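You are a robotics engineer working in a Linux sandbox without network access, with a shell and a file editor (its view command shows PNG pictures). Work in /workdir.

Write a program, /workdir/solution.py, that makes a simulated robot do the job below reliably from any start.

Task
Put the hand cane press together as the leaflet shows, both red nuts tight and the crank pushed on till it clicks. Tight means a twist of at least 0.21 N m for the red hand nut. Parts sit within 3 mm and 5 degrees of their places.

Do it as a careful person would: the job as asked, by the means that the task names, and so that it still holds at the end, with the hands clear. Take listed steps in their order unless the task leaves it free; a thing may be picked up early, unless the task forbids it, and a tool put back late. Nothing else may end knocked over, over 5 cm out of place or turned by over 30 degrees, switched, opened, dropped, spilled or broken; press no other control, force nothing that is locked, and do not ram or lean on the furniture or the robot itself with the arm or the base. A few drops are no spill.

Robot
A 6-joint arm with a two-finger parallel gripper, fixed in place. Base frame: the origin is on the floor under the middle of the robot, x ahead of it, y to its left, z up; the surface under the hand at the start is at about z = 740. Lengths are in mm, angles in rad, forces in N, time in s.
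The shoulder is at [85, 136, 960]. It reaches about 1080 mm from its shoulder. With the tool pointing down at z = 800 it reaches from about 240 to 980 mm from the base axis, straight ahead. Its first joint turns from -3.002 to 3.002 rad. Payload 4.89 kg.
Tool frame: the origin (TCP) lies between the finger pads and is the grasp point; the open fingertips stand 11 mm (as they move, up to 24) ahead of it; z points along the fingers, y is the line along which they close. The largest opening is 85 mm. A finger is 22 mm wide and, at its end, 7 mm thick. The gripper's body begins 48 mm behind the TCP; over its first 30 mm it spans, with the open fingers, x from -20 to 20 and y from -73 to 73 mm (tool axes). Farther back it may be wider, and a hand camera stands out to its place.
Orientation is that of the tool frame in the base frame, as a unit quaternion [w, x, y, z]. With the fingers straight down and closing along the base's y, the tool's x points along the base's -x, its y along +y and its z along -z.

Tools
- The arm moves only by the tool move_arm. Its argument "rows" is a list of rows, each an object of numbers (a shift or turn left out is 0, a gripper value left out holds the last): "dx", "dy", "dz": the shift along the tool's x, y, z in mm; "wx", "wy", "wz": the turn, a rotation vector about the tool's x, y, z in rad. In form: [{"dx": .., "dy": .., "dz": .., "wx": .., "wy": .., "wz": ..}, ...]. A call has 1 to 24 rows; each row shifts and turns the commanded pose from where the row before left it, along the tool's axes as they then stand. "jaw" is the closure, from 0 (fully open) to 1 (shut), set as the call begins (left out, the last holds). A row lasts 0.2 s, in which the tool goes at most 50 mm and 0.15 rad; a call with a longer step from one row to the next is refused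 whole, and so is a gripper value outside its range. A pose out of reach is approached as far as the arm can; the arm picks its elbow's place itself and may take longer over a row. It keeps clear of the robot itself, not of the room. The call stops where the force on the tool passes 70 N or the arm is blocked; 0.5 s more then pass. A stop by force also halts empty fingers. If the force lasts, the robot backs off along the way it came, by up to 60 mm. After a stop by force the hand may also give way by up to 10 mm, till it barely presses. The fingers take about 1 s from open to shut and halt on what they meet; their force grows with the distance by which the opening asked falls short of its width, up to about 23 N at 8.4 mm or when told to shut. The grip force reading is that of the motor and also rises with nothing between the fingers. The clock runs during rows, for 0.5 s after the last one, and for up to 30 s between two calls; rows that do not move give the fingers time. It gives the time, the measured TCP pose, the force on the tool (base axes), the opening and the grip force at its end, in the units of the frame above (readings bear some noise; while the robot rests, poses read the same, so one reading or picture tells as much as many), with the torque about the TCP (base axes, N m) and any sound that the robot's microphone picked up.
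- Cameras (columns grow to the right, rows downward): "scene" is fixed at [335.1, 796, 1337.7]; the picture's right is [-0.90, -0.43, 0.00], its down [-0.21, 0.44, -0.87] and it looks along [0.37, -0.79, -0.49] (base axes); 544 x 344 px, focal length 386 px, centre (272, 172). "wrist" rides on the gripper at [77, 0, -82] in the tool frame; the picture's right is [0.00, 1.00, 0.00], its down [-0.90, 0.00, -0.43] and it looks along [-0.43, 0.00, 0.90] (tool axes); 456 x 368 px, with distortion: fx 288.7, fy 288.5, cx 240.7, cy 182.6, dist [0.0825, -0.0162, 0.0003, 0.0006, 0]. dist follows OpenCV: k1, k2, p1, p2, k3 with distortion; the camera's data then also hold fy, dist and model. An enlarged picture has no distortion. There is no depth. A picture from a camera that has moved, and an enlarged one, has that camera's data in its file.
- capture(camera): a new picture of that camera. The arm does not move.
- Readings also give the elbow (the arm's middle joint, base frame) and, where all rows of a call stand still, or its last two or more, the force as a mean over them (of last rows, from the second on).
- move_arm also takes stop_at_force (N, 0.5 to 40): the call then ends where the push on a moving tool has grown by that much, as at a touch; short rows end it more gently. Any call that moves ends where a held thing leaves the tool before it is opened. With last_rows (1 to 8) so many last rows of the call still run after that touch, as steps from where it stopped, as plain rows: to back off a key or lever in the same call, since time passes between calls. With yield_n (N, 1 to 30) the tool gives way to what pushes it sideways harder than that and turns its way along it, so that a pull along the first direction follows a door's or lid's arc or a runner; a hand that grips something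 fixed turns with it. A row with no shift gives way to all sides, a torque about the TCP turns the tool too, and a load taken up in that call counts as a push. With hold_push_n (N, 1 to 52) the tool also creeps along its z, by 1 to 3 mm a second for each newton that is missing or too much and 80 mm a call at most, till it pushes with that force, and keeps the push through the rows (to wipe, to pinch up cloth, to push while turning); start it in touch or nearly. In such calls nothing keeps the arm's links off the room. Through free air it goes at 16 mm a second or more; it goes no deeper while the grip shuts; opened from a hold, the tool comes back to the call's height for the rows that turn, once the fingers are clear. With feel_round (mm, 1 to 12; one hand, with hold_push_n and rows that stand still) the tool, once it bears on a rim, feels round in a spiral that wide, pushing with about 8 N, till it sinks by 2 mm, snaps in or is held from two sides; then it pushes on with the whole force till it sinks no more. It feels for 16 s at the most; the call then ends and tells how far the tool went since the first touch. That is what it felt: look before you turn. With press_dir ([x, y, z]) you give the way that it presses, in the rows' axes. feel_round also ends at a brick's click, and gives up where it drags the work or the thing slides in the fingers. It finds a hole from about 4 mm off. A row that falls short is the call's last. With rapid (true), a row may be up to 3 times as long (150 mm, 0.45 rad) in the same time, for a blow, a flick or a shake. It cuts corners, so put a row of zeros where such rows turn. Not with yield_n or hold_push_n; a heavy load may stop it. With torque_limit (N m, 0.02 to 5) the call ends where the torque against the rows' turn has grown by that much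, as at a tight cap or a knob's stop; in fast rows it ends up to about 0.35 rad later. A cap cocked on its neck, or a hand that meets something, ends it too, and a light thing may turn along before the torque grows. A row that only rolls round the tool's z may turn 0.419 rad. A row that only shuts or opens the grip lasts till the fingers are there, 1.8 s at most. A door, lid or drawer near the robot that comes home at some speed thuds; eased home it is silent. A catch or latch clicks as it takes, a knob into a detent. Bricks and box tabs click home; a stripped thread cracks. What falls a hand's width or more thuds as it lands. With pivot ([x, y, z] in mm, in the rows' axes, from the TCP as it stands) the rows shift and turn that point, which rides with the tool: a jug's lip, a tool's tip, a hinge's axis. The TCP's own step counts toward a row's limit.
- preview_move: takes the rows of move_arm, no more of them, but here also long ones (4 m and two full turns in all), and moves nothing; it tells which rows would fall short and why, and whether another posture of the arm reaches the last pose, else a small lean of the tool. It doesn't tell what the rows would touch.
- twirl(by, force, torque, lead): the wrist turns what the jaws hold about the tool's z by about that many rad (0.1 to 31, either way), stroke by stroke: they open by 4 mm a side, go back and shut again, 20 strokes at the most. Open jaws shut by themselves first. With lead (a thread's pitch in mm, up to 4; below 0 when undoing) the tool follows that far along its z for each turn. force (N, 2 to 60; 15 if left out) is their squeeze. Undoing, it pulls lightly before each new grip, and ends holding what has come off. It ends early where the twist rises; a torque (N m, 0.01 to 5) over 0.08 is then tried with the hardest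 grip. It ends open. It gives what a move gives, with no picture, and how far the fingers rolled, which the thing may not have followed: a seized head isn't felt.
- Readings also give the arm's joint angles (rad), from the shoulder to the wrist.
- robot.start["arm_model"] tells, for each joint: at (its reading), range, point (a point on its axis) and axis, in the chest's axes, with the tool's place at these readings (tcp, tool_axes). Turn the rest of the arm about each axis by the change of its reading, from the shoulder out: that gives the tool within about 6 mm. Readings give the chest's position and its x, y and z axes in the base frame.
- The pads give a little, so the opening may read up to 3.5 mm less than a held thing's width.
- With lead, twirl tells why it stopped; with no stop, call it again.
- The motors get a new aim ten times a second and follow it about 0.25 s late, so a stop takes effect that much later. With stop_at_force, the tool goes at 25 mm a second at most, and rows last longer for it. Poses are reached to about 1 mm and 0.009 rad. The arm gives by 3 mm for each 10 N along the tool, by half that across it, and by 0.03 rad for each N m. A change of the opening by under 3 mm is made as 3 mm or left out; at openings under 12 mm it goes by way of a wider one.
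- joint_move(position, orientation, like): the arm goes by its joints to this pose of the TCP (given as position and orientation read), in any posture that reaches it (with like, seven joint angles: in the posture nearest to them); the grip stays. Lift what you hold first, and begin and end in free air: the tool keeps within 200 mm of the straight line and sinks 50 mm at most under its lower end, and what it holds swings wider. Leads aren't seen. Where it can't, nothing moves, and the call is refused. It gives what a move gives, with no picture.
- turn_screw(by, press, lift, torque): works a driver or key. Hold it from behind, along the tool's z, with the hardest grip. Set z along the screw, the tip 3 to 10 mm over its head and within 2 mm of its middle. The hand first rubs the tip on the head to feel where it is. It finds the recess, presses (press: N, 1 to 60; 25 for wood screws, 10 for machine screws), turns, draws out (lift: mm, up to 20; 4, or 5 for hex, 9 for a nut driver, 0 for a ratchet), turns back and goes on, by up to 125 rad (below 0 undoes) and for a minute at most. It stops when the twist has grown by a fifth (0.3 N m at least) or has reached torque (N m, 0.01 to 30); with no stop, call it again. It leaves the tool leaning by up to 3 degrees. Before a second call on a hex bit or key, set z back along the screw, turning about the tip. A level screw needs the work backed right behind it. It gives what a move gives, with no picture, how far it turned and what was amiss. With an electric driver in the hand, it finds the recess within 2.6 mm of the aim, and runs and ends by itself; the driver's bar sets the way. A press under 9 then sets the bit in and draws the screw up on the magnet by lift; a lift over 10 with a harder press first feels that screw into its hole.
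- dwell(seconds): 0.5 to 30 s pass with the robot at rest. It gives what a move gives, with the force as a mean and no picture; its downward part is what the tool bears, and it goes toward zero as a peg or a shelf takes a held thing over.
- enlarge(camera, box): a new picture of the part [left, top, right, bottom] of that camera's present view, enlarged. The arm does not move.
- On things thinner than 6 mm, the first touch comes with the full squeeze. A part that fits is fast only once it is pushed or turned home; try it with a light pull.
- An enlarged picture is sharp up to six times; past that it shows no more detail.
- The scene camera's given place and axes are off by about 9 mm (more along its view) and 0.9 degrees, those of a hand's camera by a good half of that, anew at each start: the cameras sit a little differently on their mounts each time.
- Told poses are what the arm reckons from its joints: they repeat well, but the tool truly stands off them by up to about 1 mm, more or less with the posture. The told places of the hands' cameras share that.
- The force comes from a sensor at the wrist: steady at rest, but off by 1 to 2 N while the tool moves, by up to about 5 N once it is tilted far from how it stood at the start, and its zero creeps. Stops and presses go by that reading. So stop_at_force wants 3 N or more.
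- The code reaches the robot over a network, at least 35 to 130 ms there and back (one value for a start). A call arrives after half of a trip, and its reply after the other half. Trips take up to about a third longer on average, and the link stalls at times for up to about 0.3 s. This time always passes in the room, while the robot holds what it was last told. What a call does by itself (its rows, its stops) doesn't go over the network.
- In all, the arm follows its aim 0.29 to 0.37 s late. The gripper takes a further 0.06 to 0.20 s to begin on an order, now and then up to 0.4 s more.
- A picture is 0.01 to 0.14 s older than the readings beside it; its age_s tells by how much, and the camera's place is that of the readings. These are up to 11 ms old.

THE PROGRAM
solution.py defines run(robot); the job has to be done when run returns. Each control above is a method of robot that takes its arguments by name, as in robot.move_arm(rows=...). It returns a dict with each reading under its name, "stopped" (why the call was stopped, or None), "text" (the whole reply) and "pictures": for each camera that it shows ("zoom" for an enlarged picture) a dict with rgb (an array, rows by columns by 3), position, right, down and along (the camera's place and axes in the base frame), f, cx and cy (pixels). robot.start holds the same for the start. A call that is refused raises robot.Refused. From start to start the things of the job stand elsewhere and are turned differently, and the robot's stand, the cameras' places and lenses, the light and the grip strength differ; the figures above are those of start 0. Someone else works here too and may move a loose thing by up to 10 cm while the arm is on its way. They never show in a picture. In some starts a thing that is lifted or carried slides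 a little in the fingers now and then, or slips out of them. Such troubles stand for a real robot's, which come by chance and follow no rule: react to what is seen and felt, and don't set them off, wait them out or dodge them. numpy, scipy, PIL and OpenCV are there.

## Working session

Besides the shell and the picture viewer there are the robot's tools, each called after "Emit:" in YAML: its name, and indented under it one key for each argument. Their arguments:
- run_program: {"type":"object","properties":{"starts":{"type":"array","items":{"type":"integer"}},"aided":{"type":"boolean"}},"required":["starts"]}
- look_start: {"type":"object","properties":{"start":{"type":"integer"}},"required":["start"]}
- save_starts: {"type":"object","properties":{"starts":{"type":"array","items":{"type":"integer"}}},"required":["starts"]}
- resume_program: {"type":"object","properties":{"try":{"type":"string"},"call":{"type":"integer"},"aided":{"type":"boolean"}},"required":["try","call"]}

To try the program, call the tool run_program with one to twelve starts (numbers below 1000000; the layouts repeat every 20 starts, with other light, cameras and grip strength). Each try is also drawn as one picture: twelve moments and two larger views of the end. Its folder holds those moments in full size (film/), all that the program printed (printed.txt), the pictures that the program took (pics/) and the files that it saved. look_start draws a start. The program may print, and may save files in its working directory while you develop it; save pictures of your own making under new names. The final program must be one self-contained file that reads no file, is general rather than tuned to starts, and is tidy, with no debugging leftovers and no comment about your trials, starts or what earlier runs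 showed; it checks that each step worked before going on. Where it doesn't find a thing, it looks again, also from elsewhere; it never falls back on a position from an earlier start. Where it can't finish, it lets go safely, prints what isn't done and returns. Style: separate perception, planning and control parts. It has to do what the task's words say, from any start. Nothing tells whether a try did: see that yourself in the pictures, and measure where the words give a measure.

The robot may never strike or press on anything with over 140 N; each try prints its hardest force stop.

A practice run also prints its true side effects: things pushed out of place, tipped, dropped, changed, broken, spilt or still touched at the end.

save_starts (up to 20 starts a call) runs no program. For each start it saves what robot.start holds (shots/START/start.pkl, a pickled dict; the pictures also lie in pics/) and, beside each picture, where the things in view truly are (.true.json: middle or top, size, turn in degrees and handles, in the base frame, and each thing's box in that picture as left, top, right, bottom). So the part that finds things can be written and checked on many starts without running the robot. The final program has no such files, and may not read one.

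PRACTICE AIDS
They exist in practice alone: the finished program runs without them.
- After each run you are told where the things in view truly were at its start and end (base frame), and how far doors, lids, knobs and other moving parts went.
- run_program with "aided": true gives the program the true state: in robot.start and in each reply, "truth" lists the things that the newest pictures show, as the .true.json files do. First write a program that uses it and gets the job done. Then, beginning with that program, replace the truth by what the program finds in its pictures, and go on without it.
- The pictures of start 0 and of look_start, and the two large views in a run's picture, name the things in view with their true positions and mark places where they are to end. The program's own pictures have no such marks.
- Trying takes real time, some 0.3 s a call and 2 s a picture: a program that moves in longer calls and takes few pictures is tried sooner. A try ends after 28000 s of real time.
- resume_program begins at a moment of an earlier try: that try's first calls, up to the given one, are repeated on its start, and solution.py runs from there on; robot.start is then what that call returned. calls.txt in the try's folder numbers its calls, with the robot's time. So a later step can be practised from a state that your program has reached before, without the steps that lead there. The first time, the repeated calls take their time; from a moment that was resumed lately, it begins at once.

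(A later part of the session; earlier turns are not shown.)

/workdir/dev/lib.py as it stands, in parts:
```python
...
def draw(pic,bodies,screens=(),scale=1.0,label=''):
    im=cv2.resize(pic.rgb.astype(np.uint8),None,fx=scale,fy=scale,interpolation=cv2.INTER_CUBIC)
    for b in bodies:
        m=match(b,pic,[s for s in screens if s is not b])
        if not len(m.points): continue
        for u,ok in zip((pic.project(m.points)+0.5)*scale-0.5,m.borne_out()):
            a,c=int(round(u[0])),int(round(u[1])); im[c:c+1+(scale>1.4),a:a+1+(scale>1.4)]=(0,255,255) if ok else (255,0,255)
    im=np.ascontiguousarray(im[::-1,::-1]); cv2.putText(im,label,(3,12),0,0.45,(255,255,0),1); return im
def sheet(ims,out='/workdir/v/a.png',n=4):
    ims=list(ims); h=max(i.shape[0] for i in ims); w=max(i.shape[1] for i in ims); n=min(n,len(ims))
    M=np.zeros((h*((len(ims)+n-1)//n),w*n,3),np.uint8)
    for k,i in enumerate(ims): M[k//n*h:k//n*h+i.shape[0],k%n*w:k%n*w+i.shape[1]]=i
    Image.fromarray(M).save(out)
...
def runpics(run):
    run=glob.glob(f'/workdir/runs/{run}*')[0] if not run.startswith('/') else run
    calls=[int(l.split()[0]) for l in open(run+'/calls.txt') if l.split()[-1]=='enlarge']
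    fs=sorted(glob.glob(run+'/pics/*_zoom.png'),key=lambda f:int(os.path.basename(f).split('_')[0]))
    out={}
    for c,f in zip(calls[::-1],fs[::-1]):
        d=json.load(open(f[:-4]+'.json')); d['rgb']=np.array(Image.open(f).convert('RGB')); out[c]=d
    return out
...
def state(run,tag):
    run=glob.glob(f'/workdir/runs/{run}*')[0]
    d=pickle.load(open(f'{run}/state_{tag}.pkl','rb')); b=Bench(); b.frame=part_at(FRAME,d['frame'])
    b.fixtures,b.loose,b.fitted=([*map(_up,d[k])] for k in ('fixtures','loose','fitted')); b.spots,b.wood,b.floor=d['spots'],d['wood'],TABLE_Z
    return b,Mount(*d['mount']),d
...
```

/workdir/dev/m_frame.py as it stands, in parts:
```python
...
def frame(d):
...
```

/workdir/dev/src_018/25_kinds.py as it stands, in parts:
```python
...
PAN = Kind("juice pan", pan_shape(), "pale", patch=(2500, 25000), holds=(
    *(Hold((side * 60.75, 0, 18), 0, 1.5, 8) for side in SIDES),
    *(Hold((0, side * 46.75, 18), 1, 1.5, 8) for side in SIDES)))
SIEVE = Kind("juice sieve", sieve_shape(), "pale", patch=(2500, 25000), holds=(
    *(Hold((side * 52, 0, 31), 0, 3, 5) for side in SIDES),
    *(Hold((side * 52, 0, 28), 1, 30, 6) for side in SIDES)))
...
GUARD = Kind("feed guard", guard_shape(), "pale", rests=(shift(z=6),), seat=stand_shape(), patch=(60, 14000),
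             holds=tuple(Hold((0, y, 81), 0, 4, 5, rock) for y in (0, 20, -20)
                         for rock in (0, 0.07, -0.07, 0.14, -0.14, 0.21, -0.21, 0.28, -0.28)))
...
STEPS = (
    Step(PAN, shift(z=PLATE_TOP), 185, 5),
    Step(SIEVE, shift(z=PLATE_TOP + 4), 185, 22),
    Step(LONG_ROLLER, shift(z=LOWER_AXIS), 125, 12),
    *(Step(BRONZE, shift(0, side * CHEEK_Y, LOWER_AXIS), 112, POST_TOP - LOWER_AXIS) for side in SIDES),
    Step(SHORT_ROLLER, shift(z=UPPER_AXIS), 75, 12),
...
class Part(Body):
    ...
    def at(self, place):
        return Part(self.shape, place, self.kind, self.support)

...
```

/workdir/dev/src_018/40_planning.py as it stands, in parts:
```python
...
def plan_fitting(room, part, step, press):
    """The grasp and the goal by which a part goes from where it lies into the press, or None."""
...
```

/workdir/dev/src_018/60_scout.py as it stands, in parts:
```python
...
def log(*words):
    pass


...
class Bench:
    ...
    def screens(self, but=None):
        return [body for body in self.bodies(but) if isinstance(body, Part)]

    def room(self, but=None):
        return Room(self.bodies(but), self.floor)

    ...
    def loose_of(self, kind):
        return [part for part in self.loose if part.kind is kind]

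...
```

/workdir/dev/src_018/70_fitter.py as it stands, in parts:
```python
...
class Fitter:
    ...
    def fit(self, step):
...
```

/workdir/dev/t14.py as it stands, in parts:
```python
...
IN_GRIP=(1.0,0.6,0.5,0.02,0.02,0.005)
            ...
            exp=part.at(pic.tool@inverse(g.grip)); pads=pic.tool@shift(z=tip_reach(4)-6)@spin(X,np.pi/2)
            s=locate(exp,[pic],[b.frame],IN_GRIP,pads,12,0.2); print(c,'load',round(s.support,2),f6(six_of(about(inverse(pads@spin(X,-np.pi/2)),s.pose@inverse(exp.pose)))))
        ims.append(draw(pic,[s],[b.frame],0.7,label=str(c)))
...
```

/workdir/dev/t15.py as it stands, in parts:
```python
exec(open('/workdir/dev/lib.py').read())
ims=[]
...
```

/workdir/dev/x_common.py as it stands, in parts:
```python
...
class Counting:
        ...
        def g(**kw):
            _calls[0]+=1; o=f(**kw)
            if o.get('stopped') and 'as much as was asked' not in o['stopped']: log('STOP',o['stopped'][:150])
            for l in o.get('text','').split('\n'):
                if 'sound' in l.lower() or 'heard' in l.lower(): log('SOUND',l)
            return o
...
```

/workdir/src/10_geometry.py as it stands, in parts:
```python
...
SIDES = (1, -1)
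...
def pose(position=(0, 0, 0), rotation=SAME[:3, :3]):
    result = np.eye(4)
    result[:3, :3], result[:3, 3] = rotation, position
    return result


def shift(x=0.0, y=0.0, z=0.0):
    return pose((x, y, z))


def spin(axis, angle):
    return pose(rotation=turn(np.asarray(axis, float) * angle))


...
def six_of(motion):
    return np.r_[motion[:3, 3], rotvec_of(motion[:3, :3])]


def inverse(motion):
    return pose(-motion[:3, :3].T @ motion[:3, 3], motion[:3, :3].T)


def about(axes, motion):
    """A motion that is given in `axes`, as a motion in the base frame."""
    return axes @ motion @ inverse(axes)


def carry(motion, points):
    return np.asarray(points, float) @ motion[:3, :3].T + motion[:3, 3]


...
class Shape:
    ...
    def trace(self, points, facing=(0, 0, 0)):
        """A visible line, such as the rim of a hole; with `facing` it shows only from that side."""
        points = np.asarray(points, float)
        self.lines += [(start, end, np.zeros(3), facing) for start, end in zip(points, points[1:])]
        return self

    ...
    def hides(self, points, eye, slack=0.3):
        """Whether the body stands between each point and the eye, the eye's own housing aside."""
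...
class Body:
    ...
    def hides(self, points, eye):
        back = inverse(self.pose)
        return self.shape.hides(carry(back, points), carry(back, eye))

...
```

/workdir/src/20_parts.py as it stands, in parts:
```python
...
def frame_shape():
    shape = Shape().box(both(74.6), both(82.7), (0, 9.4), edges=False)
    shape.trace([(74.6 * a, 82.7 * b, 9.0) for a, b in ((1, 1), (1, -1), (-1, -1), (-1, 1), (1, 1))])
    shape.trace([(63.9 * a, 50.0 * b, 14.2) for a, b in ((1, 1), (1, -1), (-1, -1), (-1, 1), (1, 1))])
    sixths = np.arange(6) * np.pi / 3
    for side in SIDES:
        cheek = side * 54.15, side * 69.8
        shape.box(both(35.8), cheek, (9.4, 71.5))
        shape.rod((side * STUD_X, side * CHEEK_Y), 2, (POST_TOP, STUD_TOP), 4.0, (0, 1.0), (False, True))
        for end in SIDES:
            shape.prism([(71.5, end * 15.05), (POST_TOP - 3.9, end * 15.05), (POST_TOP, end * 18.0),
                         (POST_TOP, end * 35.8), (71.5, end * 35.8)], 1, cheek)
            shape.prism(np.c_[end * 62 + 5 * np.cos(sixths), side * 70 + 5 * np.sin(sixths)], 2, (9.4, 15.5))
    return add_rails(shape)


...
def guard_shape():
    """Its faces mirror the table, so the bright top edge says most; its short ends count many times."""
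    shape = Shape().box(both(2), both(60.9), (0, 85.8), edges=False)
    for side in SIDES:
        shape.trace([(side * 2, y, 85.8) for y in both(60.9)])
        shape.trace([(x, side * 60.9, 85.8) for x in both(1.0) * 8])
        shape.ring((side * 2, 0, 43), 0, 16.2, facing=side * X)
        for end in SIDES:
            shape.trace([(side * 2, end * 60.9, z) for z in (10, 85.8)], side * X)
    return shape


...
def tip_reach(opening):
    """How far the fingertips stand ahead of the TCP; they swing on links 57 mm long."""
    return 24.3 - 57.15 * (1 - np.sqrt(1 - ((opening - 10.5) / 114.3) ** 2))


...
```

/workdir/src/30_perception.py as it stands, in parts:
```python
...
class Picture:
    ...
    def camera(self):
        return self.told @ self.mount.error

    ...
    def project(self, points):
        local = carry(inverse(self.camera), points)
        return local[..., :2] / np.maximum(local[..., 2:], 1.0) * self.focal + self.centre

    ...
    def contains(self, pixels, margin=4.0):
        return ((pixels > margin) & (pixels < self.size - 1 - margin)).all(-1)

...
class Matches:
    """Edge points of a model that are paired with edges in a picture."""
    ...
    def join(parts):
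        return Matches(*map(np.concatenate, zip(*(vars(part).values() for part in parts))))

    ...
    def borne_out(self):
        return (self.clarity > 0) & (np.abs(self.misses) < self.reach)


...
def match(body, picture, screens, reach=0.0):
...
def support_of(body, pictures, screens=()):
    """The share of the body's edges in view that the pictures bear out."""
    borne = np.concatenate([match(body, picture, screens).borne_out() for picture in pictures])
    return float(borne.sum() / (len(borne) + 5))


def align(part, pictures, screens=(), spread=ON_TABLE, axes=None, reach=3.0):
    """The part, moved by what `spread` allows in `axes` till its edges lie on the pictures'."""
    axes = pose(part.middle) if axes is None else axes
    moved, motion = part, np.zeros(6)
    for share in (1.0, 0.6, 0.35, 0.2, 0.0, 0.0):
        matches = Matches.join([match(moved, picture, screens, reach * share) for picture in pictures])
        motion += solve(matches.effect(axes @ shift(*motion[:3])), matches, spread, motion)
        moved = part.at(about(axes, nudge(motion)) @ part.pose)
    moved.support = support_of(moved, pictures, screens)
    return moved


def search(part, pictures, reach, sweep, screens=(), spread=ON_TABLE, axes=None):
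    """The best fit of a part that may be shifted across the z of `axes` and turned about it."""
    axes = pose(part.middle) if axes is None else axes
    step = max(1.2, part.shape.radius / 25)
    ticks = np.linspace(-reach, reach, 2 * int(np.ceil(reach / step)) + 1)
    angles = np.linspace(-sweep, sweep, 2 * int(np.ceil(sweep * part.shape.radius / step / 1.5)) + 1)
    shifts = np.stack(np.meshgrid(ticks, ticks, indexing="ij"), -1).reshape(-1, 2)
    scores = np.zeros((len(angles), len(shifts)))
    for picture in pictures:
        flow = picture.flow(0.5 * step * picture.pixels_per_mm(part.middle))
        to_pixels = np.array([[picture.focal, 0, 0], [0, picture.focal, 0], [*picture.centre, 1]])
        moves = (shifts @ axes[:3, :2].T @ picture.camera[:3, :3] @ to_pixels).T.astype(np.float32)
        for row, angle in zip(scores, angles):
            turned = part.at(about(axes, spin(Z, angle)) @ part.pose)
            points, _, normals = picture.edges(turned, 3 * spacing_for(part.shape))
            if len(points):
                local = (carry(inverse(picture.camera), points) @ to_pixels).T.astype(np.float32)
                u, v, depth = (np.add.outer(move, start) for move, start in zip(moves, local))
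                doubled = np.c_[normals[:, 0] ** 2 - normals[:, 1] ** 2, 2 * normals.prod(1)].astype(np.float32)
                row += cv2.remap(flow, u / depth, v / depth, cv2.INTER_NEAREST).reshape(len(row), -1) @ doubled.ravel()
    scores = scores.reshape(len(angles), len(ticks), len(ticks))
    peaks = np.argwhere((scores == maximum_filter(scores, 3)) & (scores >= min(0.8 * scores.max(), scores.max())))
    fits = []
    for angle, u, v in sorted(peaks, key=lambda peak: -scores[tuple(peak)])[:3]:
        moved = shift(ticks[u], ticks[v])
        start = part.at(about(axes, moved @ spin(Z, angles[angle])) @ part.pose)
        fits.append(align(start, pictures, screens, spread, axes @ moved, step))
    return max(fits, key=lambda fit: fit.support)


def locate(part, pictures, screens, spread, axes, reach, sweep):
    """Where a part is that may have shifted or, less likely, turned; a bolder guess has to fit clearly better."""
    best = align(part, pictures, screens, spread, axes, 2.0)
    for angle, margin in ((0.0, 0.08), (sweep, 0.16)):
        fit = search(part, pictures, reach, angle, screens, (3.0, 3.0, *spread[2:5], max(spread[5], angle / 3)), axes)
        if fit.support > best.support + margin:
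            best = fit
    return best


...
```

View /workdir/v/a.png

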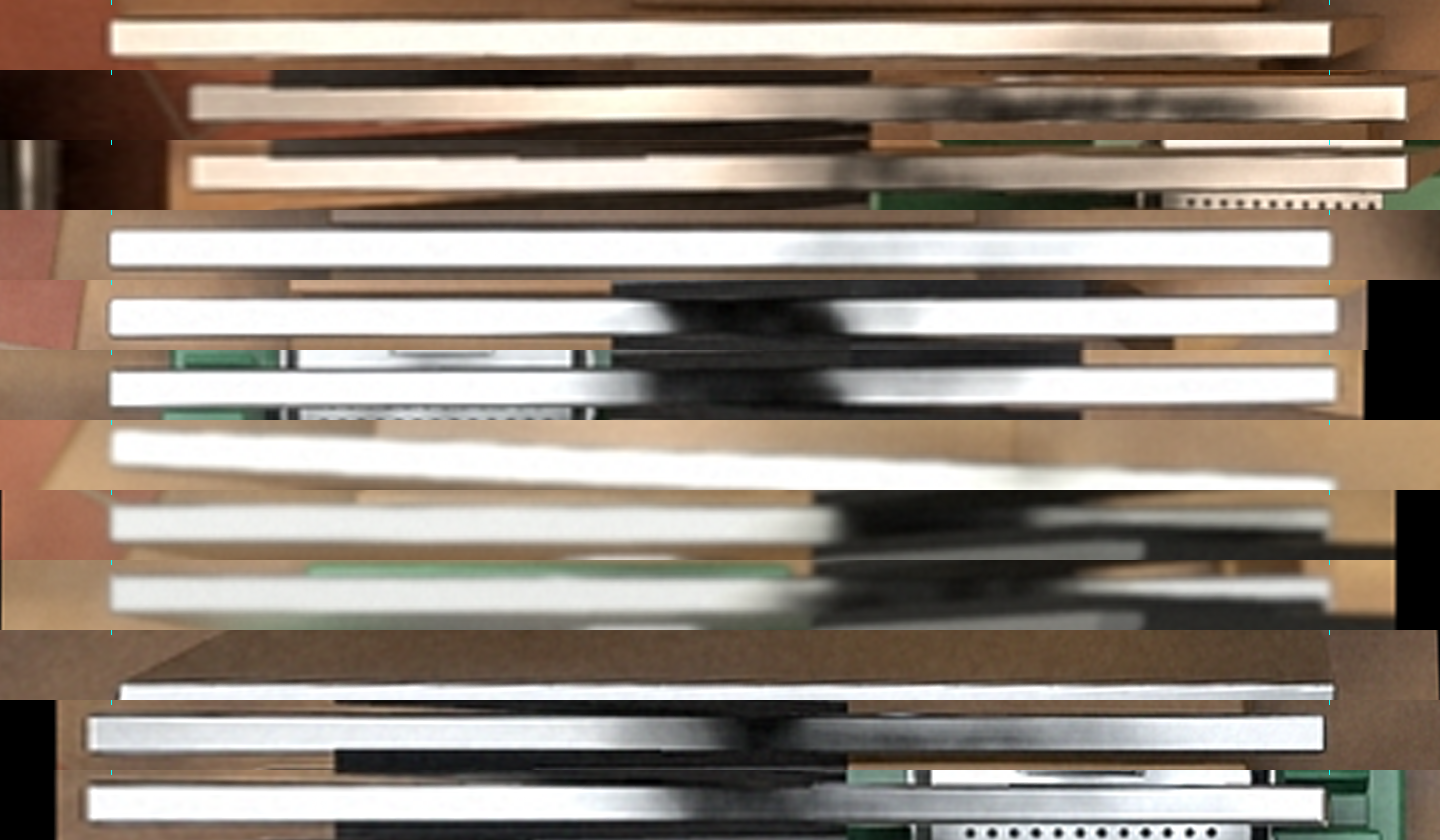

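```bash
cd /workdir && sed -i 's/shape.trace(\[(side \* 2, y, 85.8) for y in both(60.9)\])/shape.trace([(side * 1.7, y, 85.8) for y in both(60.9)])/; s/for x in both(1.0) \* 8\]/for x in both(0.8) * 14]/' src/20_parts.py && cat >> dev/t14.py <<'EOF'
print('simulated slides'); rng=np.random.default_rng(0)
for run,cs in (('018_start114',(263,266,269)),('018_start102',(298,301,304)),('018_start100',(277,280,283))):
    P=runpics(run); b,m,d=state(run,8); part=b.loose_of(GUARD)[0]; g,goal=plan_fitting(b.room(but=part),part,STEPS[8],b.frame.pose)
    for c in cs:
        pic=Picture(P[c],m,4); T=pic.tool@inverse(g.grip); pads=pic.tool@shift(z=tip_reach(4)-6)@spin(X,np.pi/2); o=[]
        for dx,dz in ((1.5,0),(0,-2),(3,-2),(0,-5),(-4,-4),(-2,-1),(6,0)):
            exp=part.at(about(pic.tool,shift(dx,0,dz))@T); s=locate(exp,[pic],[b.frame],IN_GRIP,pads,10,0.2); e=six_of(about(inverse(pic.tool),s.pose@inverse(T))); o.append(f'{e[0]:.1f},{e[2]:.1f},{np.degrees(e[4]):.1f}')
        print(run,c,' | '.join(o))
EOF
python3 dev/t14.py
```

```text
018_start101 [ 894.76 -233.73  789.04] -32.939645813259425
274 check 0.78 [-0.1 0.1 -0.0 | -0.0 -0.1 0.0]
277 pre 0.97 [0.0 -0.2 0.1 | -0.0 0.0 -0.1]
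283 load 0.95 [7.6 -0.1 0.2 | -0.0 -0.0 -0.0]
286 load 0.89 [7.8 -0.3 -1.5 | -0.1 -0.0 0.2]
289 load 0.92 [7.7 -0.2 0.3 | -0.1 -0.0 0.0]
018_start114 [ 967.98 -212.16  788.24] 9.696521557391781
254 check 0.88 [0.0 -0.0 0.0 | -0.0 -0.0 -0.2]
257 pre 0.97 [-0.2 0.1 0.3 | 0.0 -0.0 0.0]
263 load 0.92 [3.0 -0.1 -2.5 | -0.0 -0.0 -0.0]
266 load 0.91 [0.1 -0.2 -0.5 | 0.0 -0.1 -0.1]
269 load 0.89 [0.2 -0.1 -0.6 | 0.0 -0.1 -0.2]
018_start102 [ 966.64 -363.37  788.82] 30.091478696190357
288 check 0.65 [1.4 1.5 0.0 | -0.0 -0.0 -2.3]
292 pre 0.97 [0.8 -1.9 0.5 | 0.0 0.0 0.2]
298 load 0.77 [0.1 -0.1 -0.1 | -0.1 0.0 0.2]
301 load 0.8 [0.0 -0.0 -0.2 | 0.0 -0.0 0.1]
304 load 0.81 [0.0 -0.1 -0.2 | -0.0 -0.0 0.1]
018_start100 [1013.52 -276.43  789.59] -36.17740415055352
267 check 0.67 [3.5 1.2 -0.1 | -0.0 -0.0 -0.1]
271 pre 0.96 [0.5 1.3 -0.4 | 0.1 0.0 0.1]
277 load 0.95 [-0.5 -0.1 -1.2 | -0.1 -0.3 -0.1]
280 load 0.92 [-0.4 -0.2 -1.2 | -0.1 -0.3 -0.1]
283 load 0.88 [-0.4 -0.3 -1.3 | -0.0 -0.3 -0.3]
102 load 0.72 [0.3 -0.4 0.3 | 0.8 0.1 0.0]
106 load 0.79 [0.6 0.3 0.1 | 0.3 -0.0 0.3]
102 load 0.49 [-0.0 -0.6 -0.0 | -0.5 0.0 -0.3]
106 load 0.53 [-0.4 -0.6 -0.1 | -0.5 0.0 -0.3]
simulated slides
018_start114 263 0.3,-1.7,-0.0 | 0.3,-1.9,-0.0 | 3.0,-2.6,-0.0 | 0.6,-4.8,-0.0 | 0.2,-1.1,-0.0 | 0.1,-0.9,0.0 | 3.2,-4.4,-0.0
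018_start114 266 0.2,-0.5,-0.1 | 0.3,-1.9,-0.0 | 0.2,-0.6,-0.0 | 0.6,-4.9,-0.0 | 0.2,-0.6,-0.0 | 0.1,-0.9,0.0 | 0.2,-1.0,-0.0
018_start114 269 0.3,-0.6,-0.1 | 0.3,-1.9,-0.0 | 0.2,-0.8,-0.0 | 0.7,-4.9,0.0 | 0.2,-0.5,-0.0 | 0.2,-0.9,0.0 | 0.3,-1.2,-0.0
018_start102 298 0.1,-0.1,-0.0 | -0.0,-4.5,-0.0 | -0.0,-4.5,-0.0 | -0.1,-4.9,-0.0 | -0.1,-5.7,-0.0 | -0.1,-6.9,-0.0 | -0.0,-4.7,-0.0
018_start102 301 0.1,-0.2,-0.1 | 0.0,-0.2,-0.0 | 0.0,-0.2,-0.0 | -0.1,-4.8,-0.0 | -0.1,-4.8,-0.0 | -0.0,-0.3,0.1 | 0.0,-0.2,-0.0
018_start102 304 0.1,-0.2,-0.1 | 0.0,-0.3,-0.0 | 0.0,-0.3,-0.0 | -0.1,-4.9,-0.0 | -0.1,-5.1,-0.0 | -0.1,-0.4,0.1 | 0.0,-0.3,-0.0
018_start100 277 -0.4,-1.2,-0.3 | -0.4,-1.6,0.0 | -0.4,-1.6,-0.0 | 0.2,-4.7,-0.0 | -0.4,-1.6,-0.0 | -0.4,-1.4,-0.2 | -0.4,-1.5,-0.0
018_start100 280 0.0,-3.5,0.0 | -0.3,-1.7,0.1 | -0.0,-3.0,0.0 | 0.3,-4.9,0.0 | -0.1,-2.5,0.0 | -0.3,-1.4,-0.1 | -0.3,-1.6,0.0
018_start100 283 -0.3,-1.3,-0.3 | -0.3,-1.8,0.1 | 7.8,-6.9,-0.0 | 0.3,-4.9,0.0 | 7.8,-6.9,-0.0 | -0.3,-1.5,-0.1 | 0.1,-3.7,0.0
```

```bash
cd /workdir && cat > dev/t16.py <<'EOF'
exec(open('/workdir/dev/lib.py').read())
IN_GRIP=(1.0,0.6,0.5,0.02,0.02,0.005)
def rep(tag,s,pic,scr):
    mm=match(s,pic,scr); loc=carry(inverse(s.pose),mm.points); t=carry(inverse(pic.tool),mm.points); ok=mm.borne_out(); end=abs(loc[:,1])>60.8
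    print(tag,round(support_of(s,[pic],scr),2),*[f'{n}:{ok[k].sum()}/{k.sum()} miss {np.round(np.median(mm.misses[k]),2) if k.any() else 0} reach {np.round(np.median(mm.reach[k]),2) if k.any() else 0}' for n,k in (('near',end&(t[:,0]>0)),('far',end&(t[:,0]<0)),('long',~end))])
for run,c,alts in (('018_start114',263,[(3,-2.5)]),('018_start100',283,[(7.8,-6.9)]),('018_start102',298,[(0,-4.5)]),('018_start114',266,[(0.6,-4.9)])):
    P=runpics(run); b,m,d=state(run,8); part=b.loose_of(GUARD)[0]; g,goal=plan_fitting(b.room(but=part),part,STEPS[8],b.frame.pose)
    pic=Picture(P[c],m,4); T=pic.tool@inverse(g.grip); pads=pic.tool@shift(z=tip_reach(4)-6)@spin(X,np.pi/2)
    rep(f'{c} true',align(part.at(T),[pic],[b.frame],IN_GRIP,pads,2.0),pic,[b.frame])
    for dx,dz in alts: rep(f'{c} alt',align(part.at(about(pic.tool,shift(dx,0,dz))@T),[pic],[b.frame],IN_GRIP,pads,0.5),pic,[b.frame])
EOF
python3 dev/t16.py
```

```text
263 true 0.81 near:22/22 miss -0.0 reach 0.37 far:0/21 miss -0.68 reach 0.44 long:116/122 miss 0.0 reach 0.41
263 alt 0.92 near:22/22 miss 0.02 reach 0.36 far:21/21 miss -0.13 reach 0.43 long:113/122 miss -0.0 reach 0.39
283 true 0.88 near:18/21 miss -0.0 reach 0.37 far:22/22 miss 0.0 reach 0.48 long:110/122 miss 0.0 reach 0.43
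283 alt 0.86 near:21/21 miss -0.0 reach 0.34 far:22/22 miss -0.0 reach 0.45 long:104/122 miss -0.01 reach 0.4
298 true 0.77 near:22/22 miss -0.0 reach 0.37 far:3/19 miss -1.21 reach 0.44 long:87/100 miss -0.0 reach 0.4
298 alt 0.86 near:22/22 miss -0.0 reach 0.36 far:0/0 miss 0 reach 0 long:86/98 miss -0.01 reach 0.39
266 true 0.91 near:22/22 miss -0.0 reach 0.4 far:21/21 miss -0.02 reach 0.47 long:112/122 miss 0.01 reach 0.44
266 alt 0.8 near:22/22 miss -0.0 reach 0.38 far:0/0 miss 0 reach 0 long:94/118 miss -0.02 reach 0.42
```

```bash
cd /workdir && cat >> dev/t16.py <<'EOF'
run,c='018_start114',263
P=runpics(run); b,m,d=state(run,8); part=b.loose_of(GUARD)[0]; g,goal=plan_fitting(b.room(but=part),part,STEPS[8],b.frame.pose)
pic=Picture(P[c],m,4); T=pic.tool@inverse(g.grip); pads=pic.tool@shift(z=tip_reach(4)-6)@spin(X,np.pi/2); print(f6(six_of(g.grip)),g.cost)
s=locate(part.at(T),[pic],[b.frame],IN_GRIP,pads,10,0.2); rep('loc',s,pic,[b.frame]); print(f6(six_of(about(inverse(pic.tool),s.pose@inverse(T)))))
for q in (T,s.pose): print(pic.project(carry(q,[(0,60.9,85.8),(0,-60.9,85.8)])),pic.size,carry(inverse(pic.tool)@q,[(0,60.9,85.8),(0,-60.9,85.8)]))
EOF
python3 dev/t16.py | tail -9
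```

```text
[0.0 5.8 101.4 | 118.7 -118.7 16.7] 0.2792526803190927
loc 0.92 near:22/22 miss 0.02 reach 0.36 far:0/0 miss 0 reach 0 long:115/122 miss -0.0 reach 0.39
[3.0 -0.1 -2.6 | -0.0 -0.0 -0.0]
[[227.27 364.26]
 [226.83  46.42]] [456 373] [[-57.22  -0.    -0.2 ]
 [ 59.86   0.    33.39]]
[[226.9  365.85]
 [226.37  37.53]] [456 373] [[-54.18  -0.12  -2.78]
 [ 62.88  -0.12  30.85]]
```

```bash
cd /workdir && cat > dev/ed.py <<'EOF'
def sub(f,a,b):
    f='/workdir/src/'+f; s=open(f).read(); assert s.count(a)==1,(f,s.count(a),a); open(f,'w').write(s.replace(a,b))
def between(f,a,b,new):
    f='/workdir/src/'+f; s=open(f).read(); assert s.count(a)==1,(f,s.count(a),a); i=s.index(a); j=s.index(b,i+1) if b else len(s); open(f,'w').write(s[:i]+new+s[j:])
EOF
python3 - <<'EOF'
exec(open('/workdir/dev/ed.py').read())
p='30_perception.py'
sub(p,'''def align(part,''','''def merit_of(body, pictures, screens=()):
    """How much clear edge the pictures have where the body has; it ranks poses of the same body."""
    matches = Matches.join([match(body, picture, screens) for picture in pictures])
    return float(matches.clarity @ matches.borne_out())


def align(part,''')
sub(p,'''    return max(fits, key=lambda fit: fit.support)


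def locate''','''    return max(fits, key=lambda fit: merit_of(fit, pictures, screens))


def locate''')
sub(p,'''    for angle, margin in ((0.0, 0.08), (sweep, 0.16)):''','''    for angle, margin in ((0.0, 1.09), (sweep, 1.2)):''')
sub(p,'''        if fit.support > best.support + margin:''','''        if merit_of(fit, pictures, screens) > margin * merit_of(best, pictures, screens):''')
EOF
python3 dev/t14.py
```

```text
018_start101 [ 894.76 -233.73  789.04] -32.939645813259425
274 check 0.78 [-0.1 0.1 -0.0 | -0.0 -0.1 0.0]
277 pre 0.97 [0.0 -0.2 0.1 | -0.0 0.0 -0.1]
283 load 0.95 [7.6 -0.1 0.2 | -0.0 -0.0 -0.0]
286 load 0.81 [-0.6 -0.1 4.7 | -0.0 -0.0 0.0]
289 load 0.84 [7.0 0.1 9.8 | 0.0 -0.0 -0.1]
018_start114 [ 967.98 -212.16  788.24] 9.696521557391781
254 check 0.88 [0.0 -0.0 0.0 | -0.0 -0.0 -0.2]
257 pre 0.97 [-0.2 0.1 0.3 | 0.0 -0.0 0.0]
263 load 0.81 [0.1 -0.1 -0.0 | -0.0 -0.0 -0.0]
266 load 0.91 [0.1 -0.2 -0.5 | 0.0 -0.1 -0.1]
269 load 0.89 [0.2 -0.1 -0.6 | 0.0 -0.1 -0.2]
018_start102 [ 966.64 -363.37  788.82] 30.091478696190357
288 check 0.65 [1.4 1.5 0.0 | -0.0 -0.0 -2.3]
292 pre 0.97 [0.8 -1.9 0.5 | 0.0 0.0 0.2]
298 load 0.77 [0.1 -0.1 -0.1 | -0.1 0.0 0.2]
301 load 0.8 [0.0 -0.0 -0.2 | 0.0 -0.0 0.1]
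304 load 0.81 [0.0 -0.1 -0.2 | -0.0 -0.0 0.1]
018_start100 [1013.52 -276.43  789.59] -36.17740415055352
267 check 0.67 [3.5 1.2 -0.1 | -0.0 -0.0 -0.1]
271 pre 0.96 [0.5 1.3 -0.4 | 0.1 0.0 0.1]
277 load 0.95 [-0.5 -0.1 -1.2 | -0.1 -0.3 -0.1]
280 load 0.92 [-0.4 -0.2 -1.2 | -0.1 -0.3 -0.1]
283 load 0.88 [-0.4 -0.3 -1.3 | -0.0 -0.3 -0.3]
102 load 0.72 [0.3 -0.4 0.3 | 0.8 0.1 0.0]
106 load 0.88 [3.6 -0.0 12.2 | 0.7 11.4 0.1]
102 load 0.49 [-0.0 -0.6 -0.0 | -0.5 0.0 -0.3]
106 load 0.53 [-0.4 -0.6 -0.1 | -0.5 0.0 -0.3]
simulated slides
018_start114 263 0.1,-0.1,-0.0 | 0.3,-1.9,-0.0 | 3.0,-1.9,-0.0 | 0.6,-4.8,-0.0 | 0.2,-1.1,-0.0 | 0.1,-0.9,0.0 | 3.0,-2.7,-0.0
018_start114 266 0.2,-0.5,-0.1 | 0.3,-1.9,-0.0 | 0.2,-0.6,-0.0 | 0.2,-0.6,-0.0 | 0.2,-0.6,-0.0 | 0.2,-0.6,-0.0 | 0.2,-1.0,-0.0
018_start114 269 0.3,-0.6,-0.1 | 0.3,-1.9,-0.0 | 2.5,-2.2,-0.0 | 0.2,-0.7,-0.1 | 0.2,-0.5,-0.0 | 0.2,-0.7,-0.0 | -0.5,6.1,-0.0
018_start102 298 0.1,-0.1,-0.0 | 0.0,-2.0,0.0 | 0.0,-0.2,0.0 | -0.1,-4.9,-0.0 | 0.0,-0.2,0.0 | -0.0,-1.0,0.1 | 0.0,-0.2,0.0
018_start102 301 0.1,-0.2,-0.1 | 0.0,-0.2,-0.0 | 0.0,-0.2,-0.0 | 0.0,-0.2,-0.0 | 0.0,-0.2,-0.0 | -0.0,-0.3,0.1 | 0.0,-0.2,-0.0
018_start102 304 0.1,-0.2,-0.1 | 0.0,-0.3,-0.0 | 0.0,-0.3,-0.0 | 0.0,-0.3,-0.0 | 0.0,-0.3,-0.0 | -0.1,-0.4,0.1 | 0.0,-0.3,-0.0
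018_start100 277 -0.4,-1.2,-0.3 | -0.4,-1.6,0.0 | -0.4,-1.6,-0.0 | -0.4,-1.6,-0.0 | -0.4,-1.6,-0.0 | -0.4,-1.4,-0.2 | -0.4,-1.5,-0.0
018_start100 280 7.2,-6.4,0.0 | -0.3,-1.7,0.1 | 7.2,-6.4,-0.0 | -0.3,-1.6,0.0 | 7.2,-6.4,-0.0 | -0.3,-1.4,-0.1 | -0.3,-1.6,0.0
018_start100 283 -0.3,-1.3,-0.3 | -0.3,-1.8,0.1 | 7.8,-6.9,-0.0 | -0.3,-1.7,0.0 | 7.8,-6.9,-0.0 | -0.3,-1.5,-0.1 | 4.9,-5.0,0.0
```

```bash
cd /workdir && python3 - <<'EOF'
exec(open('/workdir/dev/ed.py').read())
sub('20_parts.py','''        for end in SIDES:
            shape.trace([(side * 2, end * 60.9, z) for z in (10, 85.8)], side * X)
''','''        for end in SIDES:
            shape.trace([(side * 1.7, end * y, 85.8) for y in (57, 60) * 4])
            shape.trace([(side * 2, end * 60.9, z) for z in (10, 85.8)], side * X)
''')
sub('20_parts.py','so the bright top edge says most; its short ends count many times','so the bright top edge says most; its ends count many times')
sub('30_perception.py','''    for angle, margin in ((0.0, 1.09), (sweep, 1.2)):''','''    for angle, margin in {sweep: 1.2, 0.0: 1.08}.items():''')
sub('30_perception.py','''    for angle, margin in {sweep: 1.2, 0.0: 1.08}.items():''','''    for angle, margin in ((0.0, 1.08), (sweep, 1.2))[:1 + (sweep > 0)]:''')
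EOF
sed -i 's/IN_GRIP,pads,12,0.2)/IN_GRIP,pads,10,0)/; s/IN_GRIP,pads,10,0.2)/IN_GRIP,pads,10,0)/' dev/t14.py; python3 dev/t14.py
```

```text
018_start101 [ 894.76 -233.73  789.04] -32.939645813259425
274 check 0.75 [-0.1 0.1 -0.0 | -0.0 -0.1 0.0]
277 pre 0.98 [0.1 -0.1 0.1 | -0.0 0.0 -0.1]
283 load 0.95 [7.6 -0.2 0.3 | -0.0 -0.1 0.0]
286 load 0.86 [6.9 0.1 9.6 | 0.0 -0.0 -0.0]
289 load 0.95 [7.7 -0.2 0.3 | -0.0 -0.0 0.0]
018_start114 [ 967.98 -212.16  788.24] 9.696521557391781
254 check 0.9 [-0.0 -0.0 0.0 | -0.0 -0.0 -0.2]
257 pre 0.98 [-0.2 0.1 0.3 | 0.0 -0.0 0.0]
263 load 0.94 [0.1 -0.1 -0.3 | -0.0 -0.0 -0.0]
266 load 0.93 [0.1 -0.2 -0.5 | 0.0 -0.1 -0.2]
269 load 0.91 [0.2 -0.1 -0.6 | 0.0 -0.1 -0.2]
018_start102 [ 966.64 -363.37  788.82] 30.091478696190357
288 check 0.66 [1.4 1.5 0.0 | -0.0 -0.0 -2.3]
292 pre 0.98 [0.8 -1.9 0.5 | 0.0 0.0 0.2]
298 load 0.81 [0.0 -0.1 -0.1 | -0.1 0.0 0.2]
301 load 0.82 [0.0 -0.0 -0.2 | 0.0 -0.0 0.1]
304 load 0.83 [0.0 -0.1 -0.2 | -0.0 -0.0 0.1]
018_start100 [1013.52 -276.43  789.59] -36.17740415055352
267 check 0.63 [1.6 0.7 0.0 | -0.0 -0.0 -1.6]
271 pre 0.97 [2.3 1.9 -0.5 | 0.1 0.0 1.6]
277 load 0.96 [-0.5 -0.1 -1.1 | -0.1 -0.3 -0.1]
280 load 0.91 [-0.4 -0.2 -1.2 | -0.1 -0.3 -0.0]
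283 load 0.9 [-0.5 -0.2 -1.2 | -0.1 -0.3 -0.0]
102 load 0.72 [0.3 -0.4 0.3 | 0.8 0.1 0.0]
106 load 0.83 [0.1 0.3 5.6 | 0.3 0.0 -0.2]
102 load 0.49 [-0.0 -0.6 -0.0 | -0.5 0.0 -0.3]
106 load 0.53 [-0.4 -0.6 -0.1 | -0.5 0.0 -0.3]
simulated slides
018_start114 263 0.1,-0.1,-0.0 | 0.3,-1.9,-0.0 | 0.2,-1.2,-0.0 | 0.1,-0.3,-0.0 | 0.2,-1.0,-0.0 | 0.1,-0.9,0.0 | 0.2,-1.4,-0.0
018_start114 266 0.2,-0.5,-0.1 | 0.3,-1.8,-0.0 | 0.2,-0.6,-0.0 | 0.2,-0.6,-0.0 | 0.2,-0.6,-0.0 | 0.2,-0.6,-0.0 | 0.2,-0.7,-0.0
018_start114 269 0.3,-0.6,-0.1 | 0.2,-0.7,-0.1 | 0.2,-0.7,-0.0 | 0.2,-0.7,-0.0 | 0.2,-0.7,-0.0 | 0.2,-0.7,-0.0 | 0.2,-0.7,-0.0
018_start102 298 0.1,-0.1,-0.0 | 0.0,-2.0,-0.0 | 0.0,-0.2,0.0 | 0.0,-0.2,0.0 | 0.0,-0.2,0.0 | -0.0,-1.0,0.1 | 0.0,-0.2,0.0
018_start102 301 0.1,-0.2,-0.1 | 0.0,-0.2,-0.0 | 0.0,-0.2,-0.0 | 0.0,-0.2,-0.0 | 0.0,-0.2,-0.0 | -0.0,-0.3,0.1 | 0.0,-0.2,-0.0
018_start102 304 0.1,-0.2,-0.1 | 0.0,-0.2,-0.0 | 0.0,-0.2,-0.0 | 0.0,-0.2,-0.0 | 0.0,-0.3,-0.0 | -0.0,-0.4,0.1 | 0.0,-0.3,-0.0
018_start100 277 -0.4,-1.2,-0.3 | -0.4,-1.6,0.0 | -0.4,-1.5,-0.1 | -0.4,-1.6,0.0 | -0.4,-1.6,-0.0 | -0.4,-1.3,-0.2 | -0.4,-1.5,-0.1
018_start100 280 -0.3,-1.5,-0.1 | -0.3,-1.7,0.0 | -0.3,-1.6,-0.0 | -0.3,-1.6,-0.0 | -0.3,-1.6,-0.0 | -0.3,-1.4,-0.2 | -0.3,-1.6,-0.0
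018_start100 283 -0.3,-1.3,-0.3 | -0.3,-1.7,0.0 | -0.3,-1.6,-0.0 | -0.3,-1.6,-0.0 | -0.3,-1.6,-0.0 | -0.4,-1.4,-0.2 | -0.3,-1.6,-0.0
```

```bash
cd /workdir && cat > dev/t17.py <<'EOF'
exec(open('/workdir/dev/lib.py').read())
IN_GRIP=(1.0,0.6,0.5,0.02,0.02,0.005)
from collections import defaultdict
res=defaultdict(list); t0=time.time()
for run in sys.argv[1:]:
    P=runpics(run); L=open(glob.glob(f'runs/{run}*')[0]+'/log.txt').read().split('SAVED ')[1:]
    for n,blk in enumerate(L):
        if 'TROUBLE' in blk and n!=0 or 'detour' in blk: continue
        cs=[int(l.split()[0]) for l in blk.split('\n') if ' load ' in l][:3]
        b,m,d=state(run,n); st=STEPS[n]
        if not b.loose_of(st.kind) or (st.kind is GUARD and '101' in run): continue
        part,g,goal=min([(p,*pl) for p in b.loose_of(st.kind) if (pl:=plan_fitting(b.room(but=p),p,st,b.frame.pose))],key=lambda x:x[1].cost); b.loose.remove(part)
        for c in cs:
            pic=Picture(P[c],m,g.hold.width); T=pic.tool@inverse(g.grip); pads=pic.tool@shift(z=tip_reach(g.hold.width)-6)@spin(X,np.pi/2); scr=b.screens()
            sweep=0 if st.kind in (PAN,SIEVE,GUARD) else 0.2
            h0=align(part.at(T),[pic],scr,IN_GRIP,pads,2.0); ref=None; o=[]
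            for dx,dz in ((0,0),(1.5,-1.5),(3,-2),(0,-5),(-4,-4)):
                s=locate(part.at(about(pic.tool,shift(dx,0,dz))@T),[pic],scr,IN_GRIP,pads,8,sweep)
                e=six_of(about(inverse(pads@spin(X,-np.pi/2)),s.pose@inverse(T))); dm=(s.middle-carry(T,s.shape.middle))@pic.tool[:3,:3]
                bad=abs(dm[0])>1.3 or abs(dm[2])>2.5 or abs(e[4])>0.04
                if bad: o.append(f'({dx},{dz})->{dm[0]:.1f},{dm[2]:.1f},{np.degrees(e[4]):.0f} x{merit_of(s,[pic],scr)/merit_of(h0,[pic],scr):.2f}')
                res[st.kind.name].append(bad)
            if o: print(run,c,st.kind.name,round(h0.support,2),' | '.join(o),flush=True)
print({k:f'{sum(v)}/{len(v)}' for k,v in res.items()},time.time()-t0)
EOF
python3 dev/t17.py 018_start100 018_start101 > v/o1.txt & python3 dev/t17.py 018_start102 018_start114 > v/o2.txt; wait; cat v/o1.txt v/o2.txt
```

```text
018_start100 85 juice pan 0.86 (0,-5)->-2.1,2.3,-0 x0.97
018_start101 93 juice pan 0.88 (0,-5)->-1.5,0.8,-0 x0.98 | (-4,-4)->-1.5,0.8,-0 x0.98
018_start101 99 juice pan 0.73 (1.5,-1.5)->-2.8,2.8,-0 x1.04 | (-4,-4)->-2.9,2.9,-0 x1.04
{'juice pan': '5/30', 'juice sieve': '0/30', 'long-shaft roller': '0/30', 'bronze bearing': '0/40', 'short-shaft roller': '0/30', 'nylon bearing': '0/40', 'feed guard': '0/15', 'top bridge': '0/20', 'red hand nut': '0/40', 'hand crank': '0/20'} 65.42726373672485
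018_start102 111 juice pan 0.78 (3,-2)->-2.6,5.9,0 x1.07
018_start102 115 juice pan 0.75 (3,-2)->-2.4,6.1,0 x0.83 | (-4,-4)->2.1,-6.5,-0 x0.87
018_start102 118 juice pan 0.76 (3,-2)->-2.5,3.5,-0 x0.64 | (0,-5)->0.6,-4.6,-0 x0.91 | (-4,-4)->-1.5,1.2,0 x0.91
018_start102 163 long-shaft roller 0.59 (0,0)->-2.9,2.5,-0 x1.18 | (1.5,-1.5)->-2.9,2.5,-0 x1.16 | (3,-2)->-2.9,2.5,-0 x1.18 | (0,-5)->-2.9,2.5,-0 x1.17 | (-4,-4)->-2.9,2.4,-0 x1.18
018_start102 166 long-shaft roller 0.21 (0,0)->-2.9,2.5,-0 x3.82 | (1.5,-1.5)->-2.9,2.5,-0 x3.81 | (3,-2)->-2.9,2.5,-0 x3.78 | (0,-5)->-2.9,2.5,-0 x3.81 | (-4,-4)->-2.9,2.5,-0 x3.81
018_start102 451 red hand nut 0.54 (0,0)->-0.4,3.1,-0 x1.36 | (1.5,-1.5)->-0.4,3.1,-0 x1.36 | (3,-2)->-0.4,3.1,-0 x1.36 | (0,-5)->-0.4,3.1,-0 x1.36 | (-4,-4)->-0.4,3.1,-0 x1.36
018_start102 453 red hand nut 0.61 (0,0)->-0.4,3.0,-0 x1.20 | (1.5,-1.5)->-0.4,3.0,-0 x1.21 | (3,-2)->-0.4,3.0,-0 x1.21 | (0,-5)->-0.2,2.9,-0 x1.20 | (-4,-4)->-0.3,3.0,-0 x1.20
018_start114 80 juice pan 0.85 (3,-2)->-3.7,6.8,-0 x0.95 | (0,-5)->-1.8,0.3,-0 x1.02
018_start114 86 juice pan 0.84 (1.5,-1.5)->-3.7,5.8,-0 x0.91 | (3,-2)->-3.7,5.7,-0 x0.90 | (0,-5)->0.5,-4.7,-0 x0.95 | (-4,-4)->-3.3,4.6,0 x0.93
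018_start114 104 juice sieve 0.71 (3,-2)->-1.6,1.5,-0 x1.04 | (0,-5)->-1.6,1.5,-0 x1.04 | (-4,-4)->-1.6,1.5,-0 x1.04
018_start114 263 feed guard 0.85 (-4,-4)->0.5,-3.9,-0 x0.85
{'juice pan': '12/30', 'juice sieve': '3/30', 'long-shaft roller': '10/30', 'bronze bearing': '0/40', 'short-shaft roller': '0/30', 'nylon bearing': '0/40', 'top bridge': '0/20', 'red hand nut': '10/40', 'hand crank': '0/20', 'feed guard': '1/15'} 62.962032318115234
```

```bash
cd /workdir && cat > dev/t18.py <<'EOF'
exec(open('/workdir/dev/lib.py').read())
ims=[]
for run,cs in (('018_start100',(85,90)),('018_start101',(93,99)),('018_start102',(111,118)),('018_start114',(80,86))):
    P=runpics(run); b,m,d=state(run,0); part=b.loose_of(PAN)[0]; g,goal=plan_fitting(b.room(but=part),part,STEPS[0],b.frame.pose)
    for c in cs:
        pic=Picture(P[c],m,3); T=pic.tool@inverse(g.grip); im=draw(pic,[part.at(T)],[],1.0,label=str(c))[::-1,::-1].copy()
        for z,inset,col in ((0,3,(255,255,0)),(3,0,(255,0,0))):
            for y in (47.5-inset,-47.5+inset):
                for u in pic.project(carry(T,[(x,y,z) for x in range(-50,51,10)])): cv2.circle(im,tuple(int(round(v)) for v in u),1,col,-1)
        ims.append(im[::-1,::-1])
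sheet(ims,n=4)
EOF
python3 dev/t18.py
```

```text
(no output)
```

View /workdir/v/a.png

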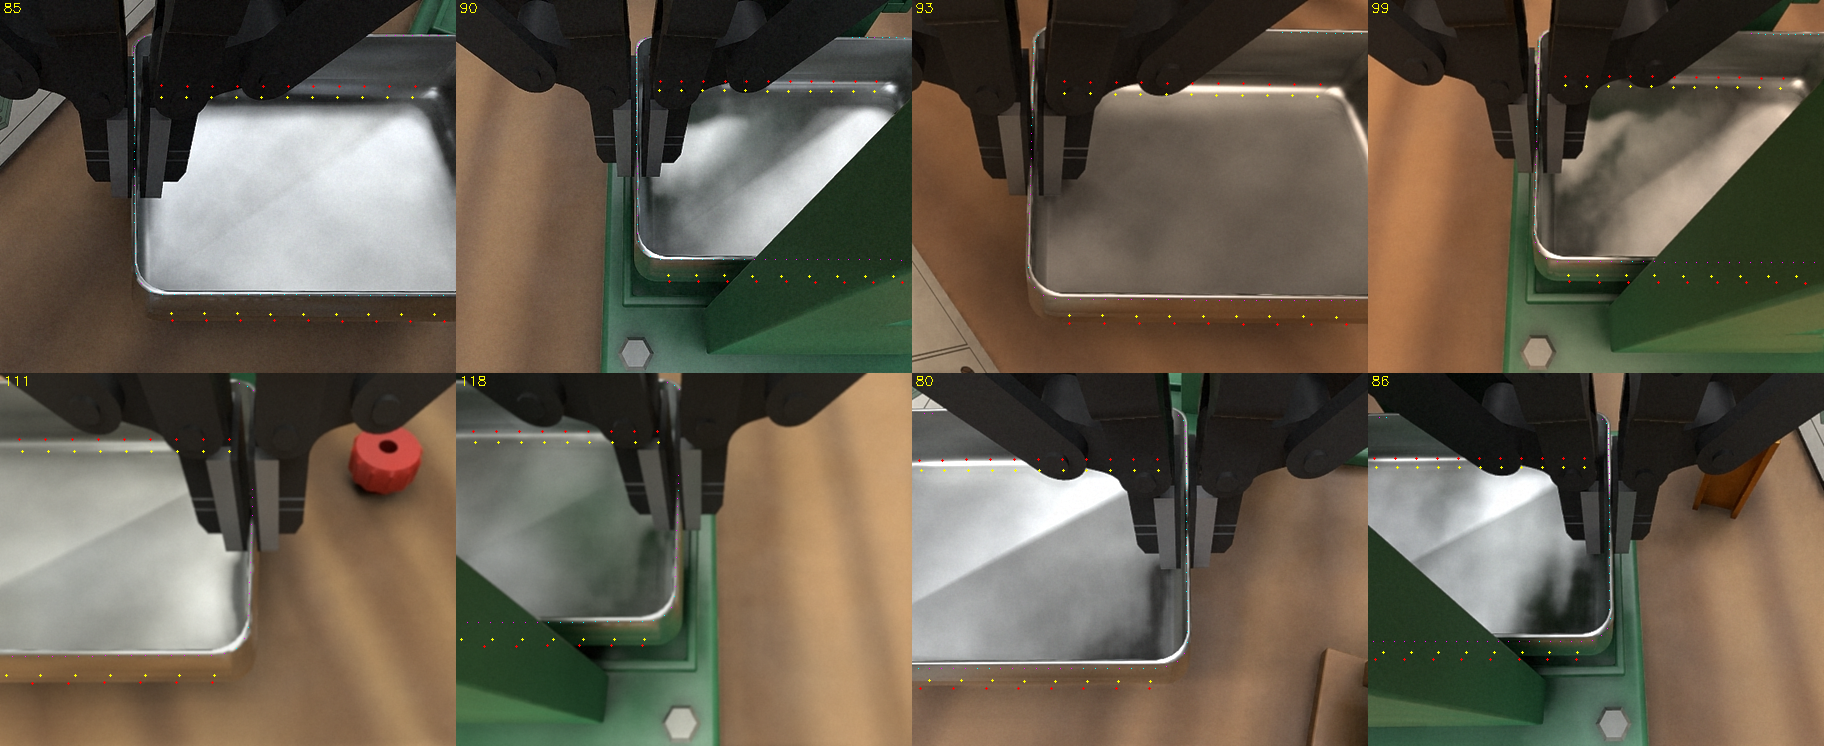

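```bash
cd /workdir && cat > dev/t18.py <<'EOF'
exec(open('/workdir/dev/lib.py').read())
from scipy.signal import find_peaks
for run,cs in (('018_start100',(78,85,88)),('018_start101',(87,93,96)),('018_start102',(104,111,115)),('018_start114',(74,80,83))):
    P=runpics(run); b,m,d=state(run,0); part=b.loose_of(PAN)[0]; g,goal=plan_fitting(b.room(but=part),part,STEPS[0],b.frame.pose)
    for i,c in enumerate(cs):
        if c not in P: c=min(P,key=lambda k:abs(k-c))
        pic=Picture(P[c],m,3); T=pic.tool@inverse(g.grip); o=[]
        if i==0: T=align(part.at(shift(*(pic.tool@shift(z=60)@inverse(g.grip))[:2,3],740)@pose(rotation=(pic.tool@inverse(g.grip))[:3,:3])),[pic]).pose
        eye=carry(inverse(T),pic.camera[:3,3]); sg=np.sign(eye[1])
        for side in (sg,-sg):
            ys,xs=np.meshgrid(side*np.arange(42,52,0.1),np.arange(-30,30,1.0)); pts=carry(T,np.stack([xs,ys,0*xs+25.3],-1))
            ok=~pic.screens[0].hides(pts[:,50],pic.camera[:3,3])&pic.contains(pic.project(pts[:,50]))
            if ok.sum()<3: o.append('-'); continue
            pr=cv2.remap(pic.soft,pic.project(pts).astype(np.float32),None,cv2.INTER_CUBIC)[ok].mean((0,2)); gr=np.gradient(pr)*10
            o.append(' '.join(f'{42+k/10:.1f}:{gr[k]:.0f}' for k in find_peaks(abs(gr),height=6,prominence=5)[0]))
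        print(run,c,'near',o[0],'   far',o[1])
EOF
python3 dev/t18.py
```

```text
018_start100 79 near 45.5:13 46.1:-114 46.7:75 47.2:-173 51.2:9    far 46.3:-12 47.6:54 48.6:-66 49.4:6
018_start100 85 near 46.3:-138 46.7:95 47.2:-136 51.1:-7    far 46.9:67 48.0:-49
018_start100 88 near 46.2:-72 46.7:52 47.6:-126 51.1:-7    far 46.5:35 48.1:-37
018_start101 87 near 45.9:-15 46.6:120 47.3:-143    far 47.5:49 48.7:-40
018_start101 93 near 45.6:-13 46.2:133 46.9:-155    far 47.9:71 48.9:-72
018_start101 96 near 45.5:-18 46.1:63 46.9:-105    far 47.6:19 49.4:-20
018_start102 105 near 45.9:-17 46.5:22 47.3:-80    far 47.4:51 48.8:-34
018_start102 111 near 46.1:30 47.0:-76    far -
018_start102 115 near 46.2:47 47.2:-78    far -
018_start114 74 near 45.9:-40 46.7:142 47.3:-166 49.9:8 50.7:-10    far 47.6:57 48.7:-54
018_start114 80 near 45.1:-47 45.6:121 46.3:-146 50.5:-14    far -
018_start114 83 near 44.9:-42 45.7:59 46.3:-142 51.5:48    far -
```

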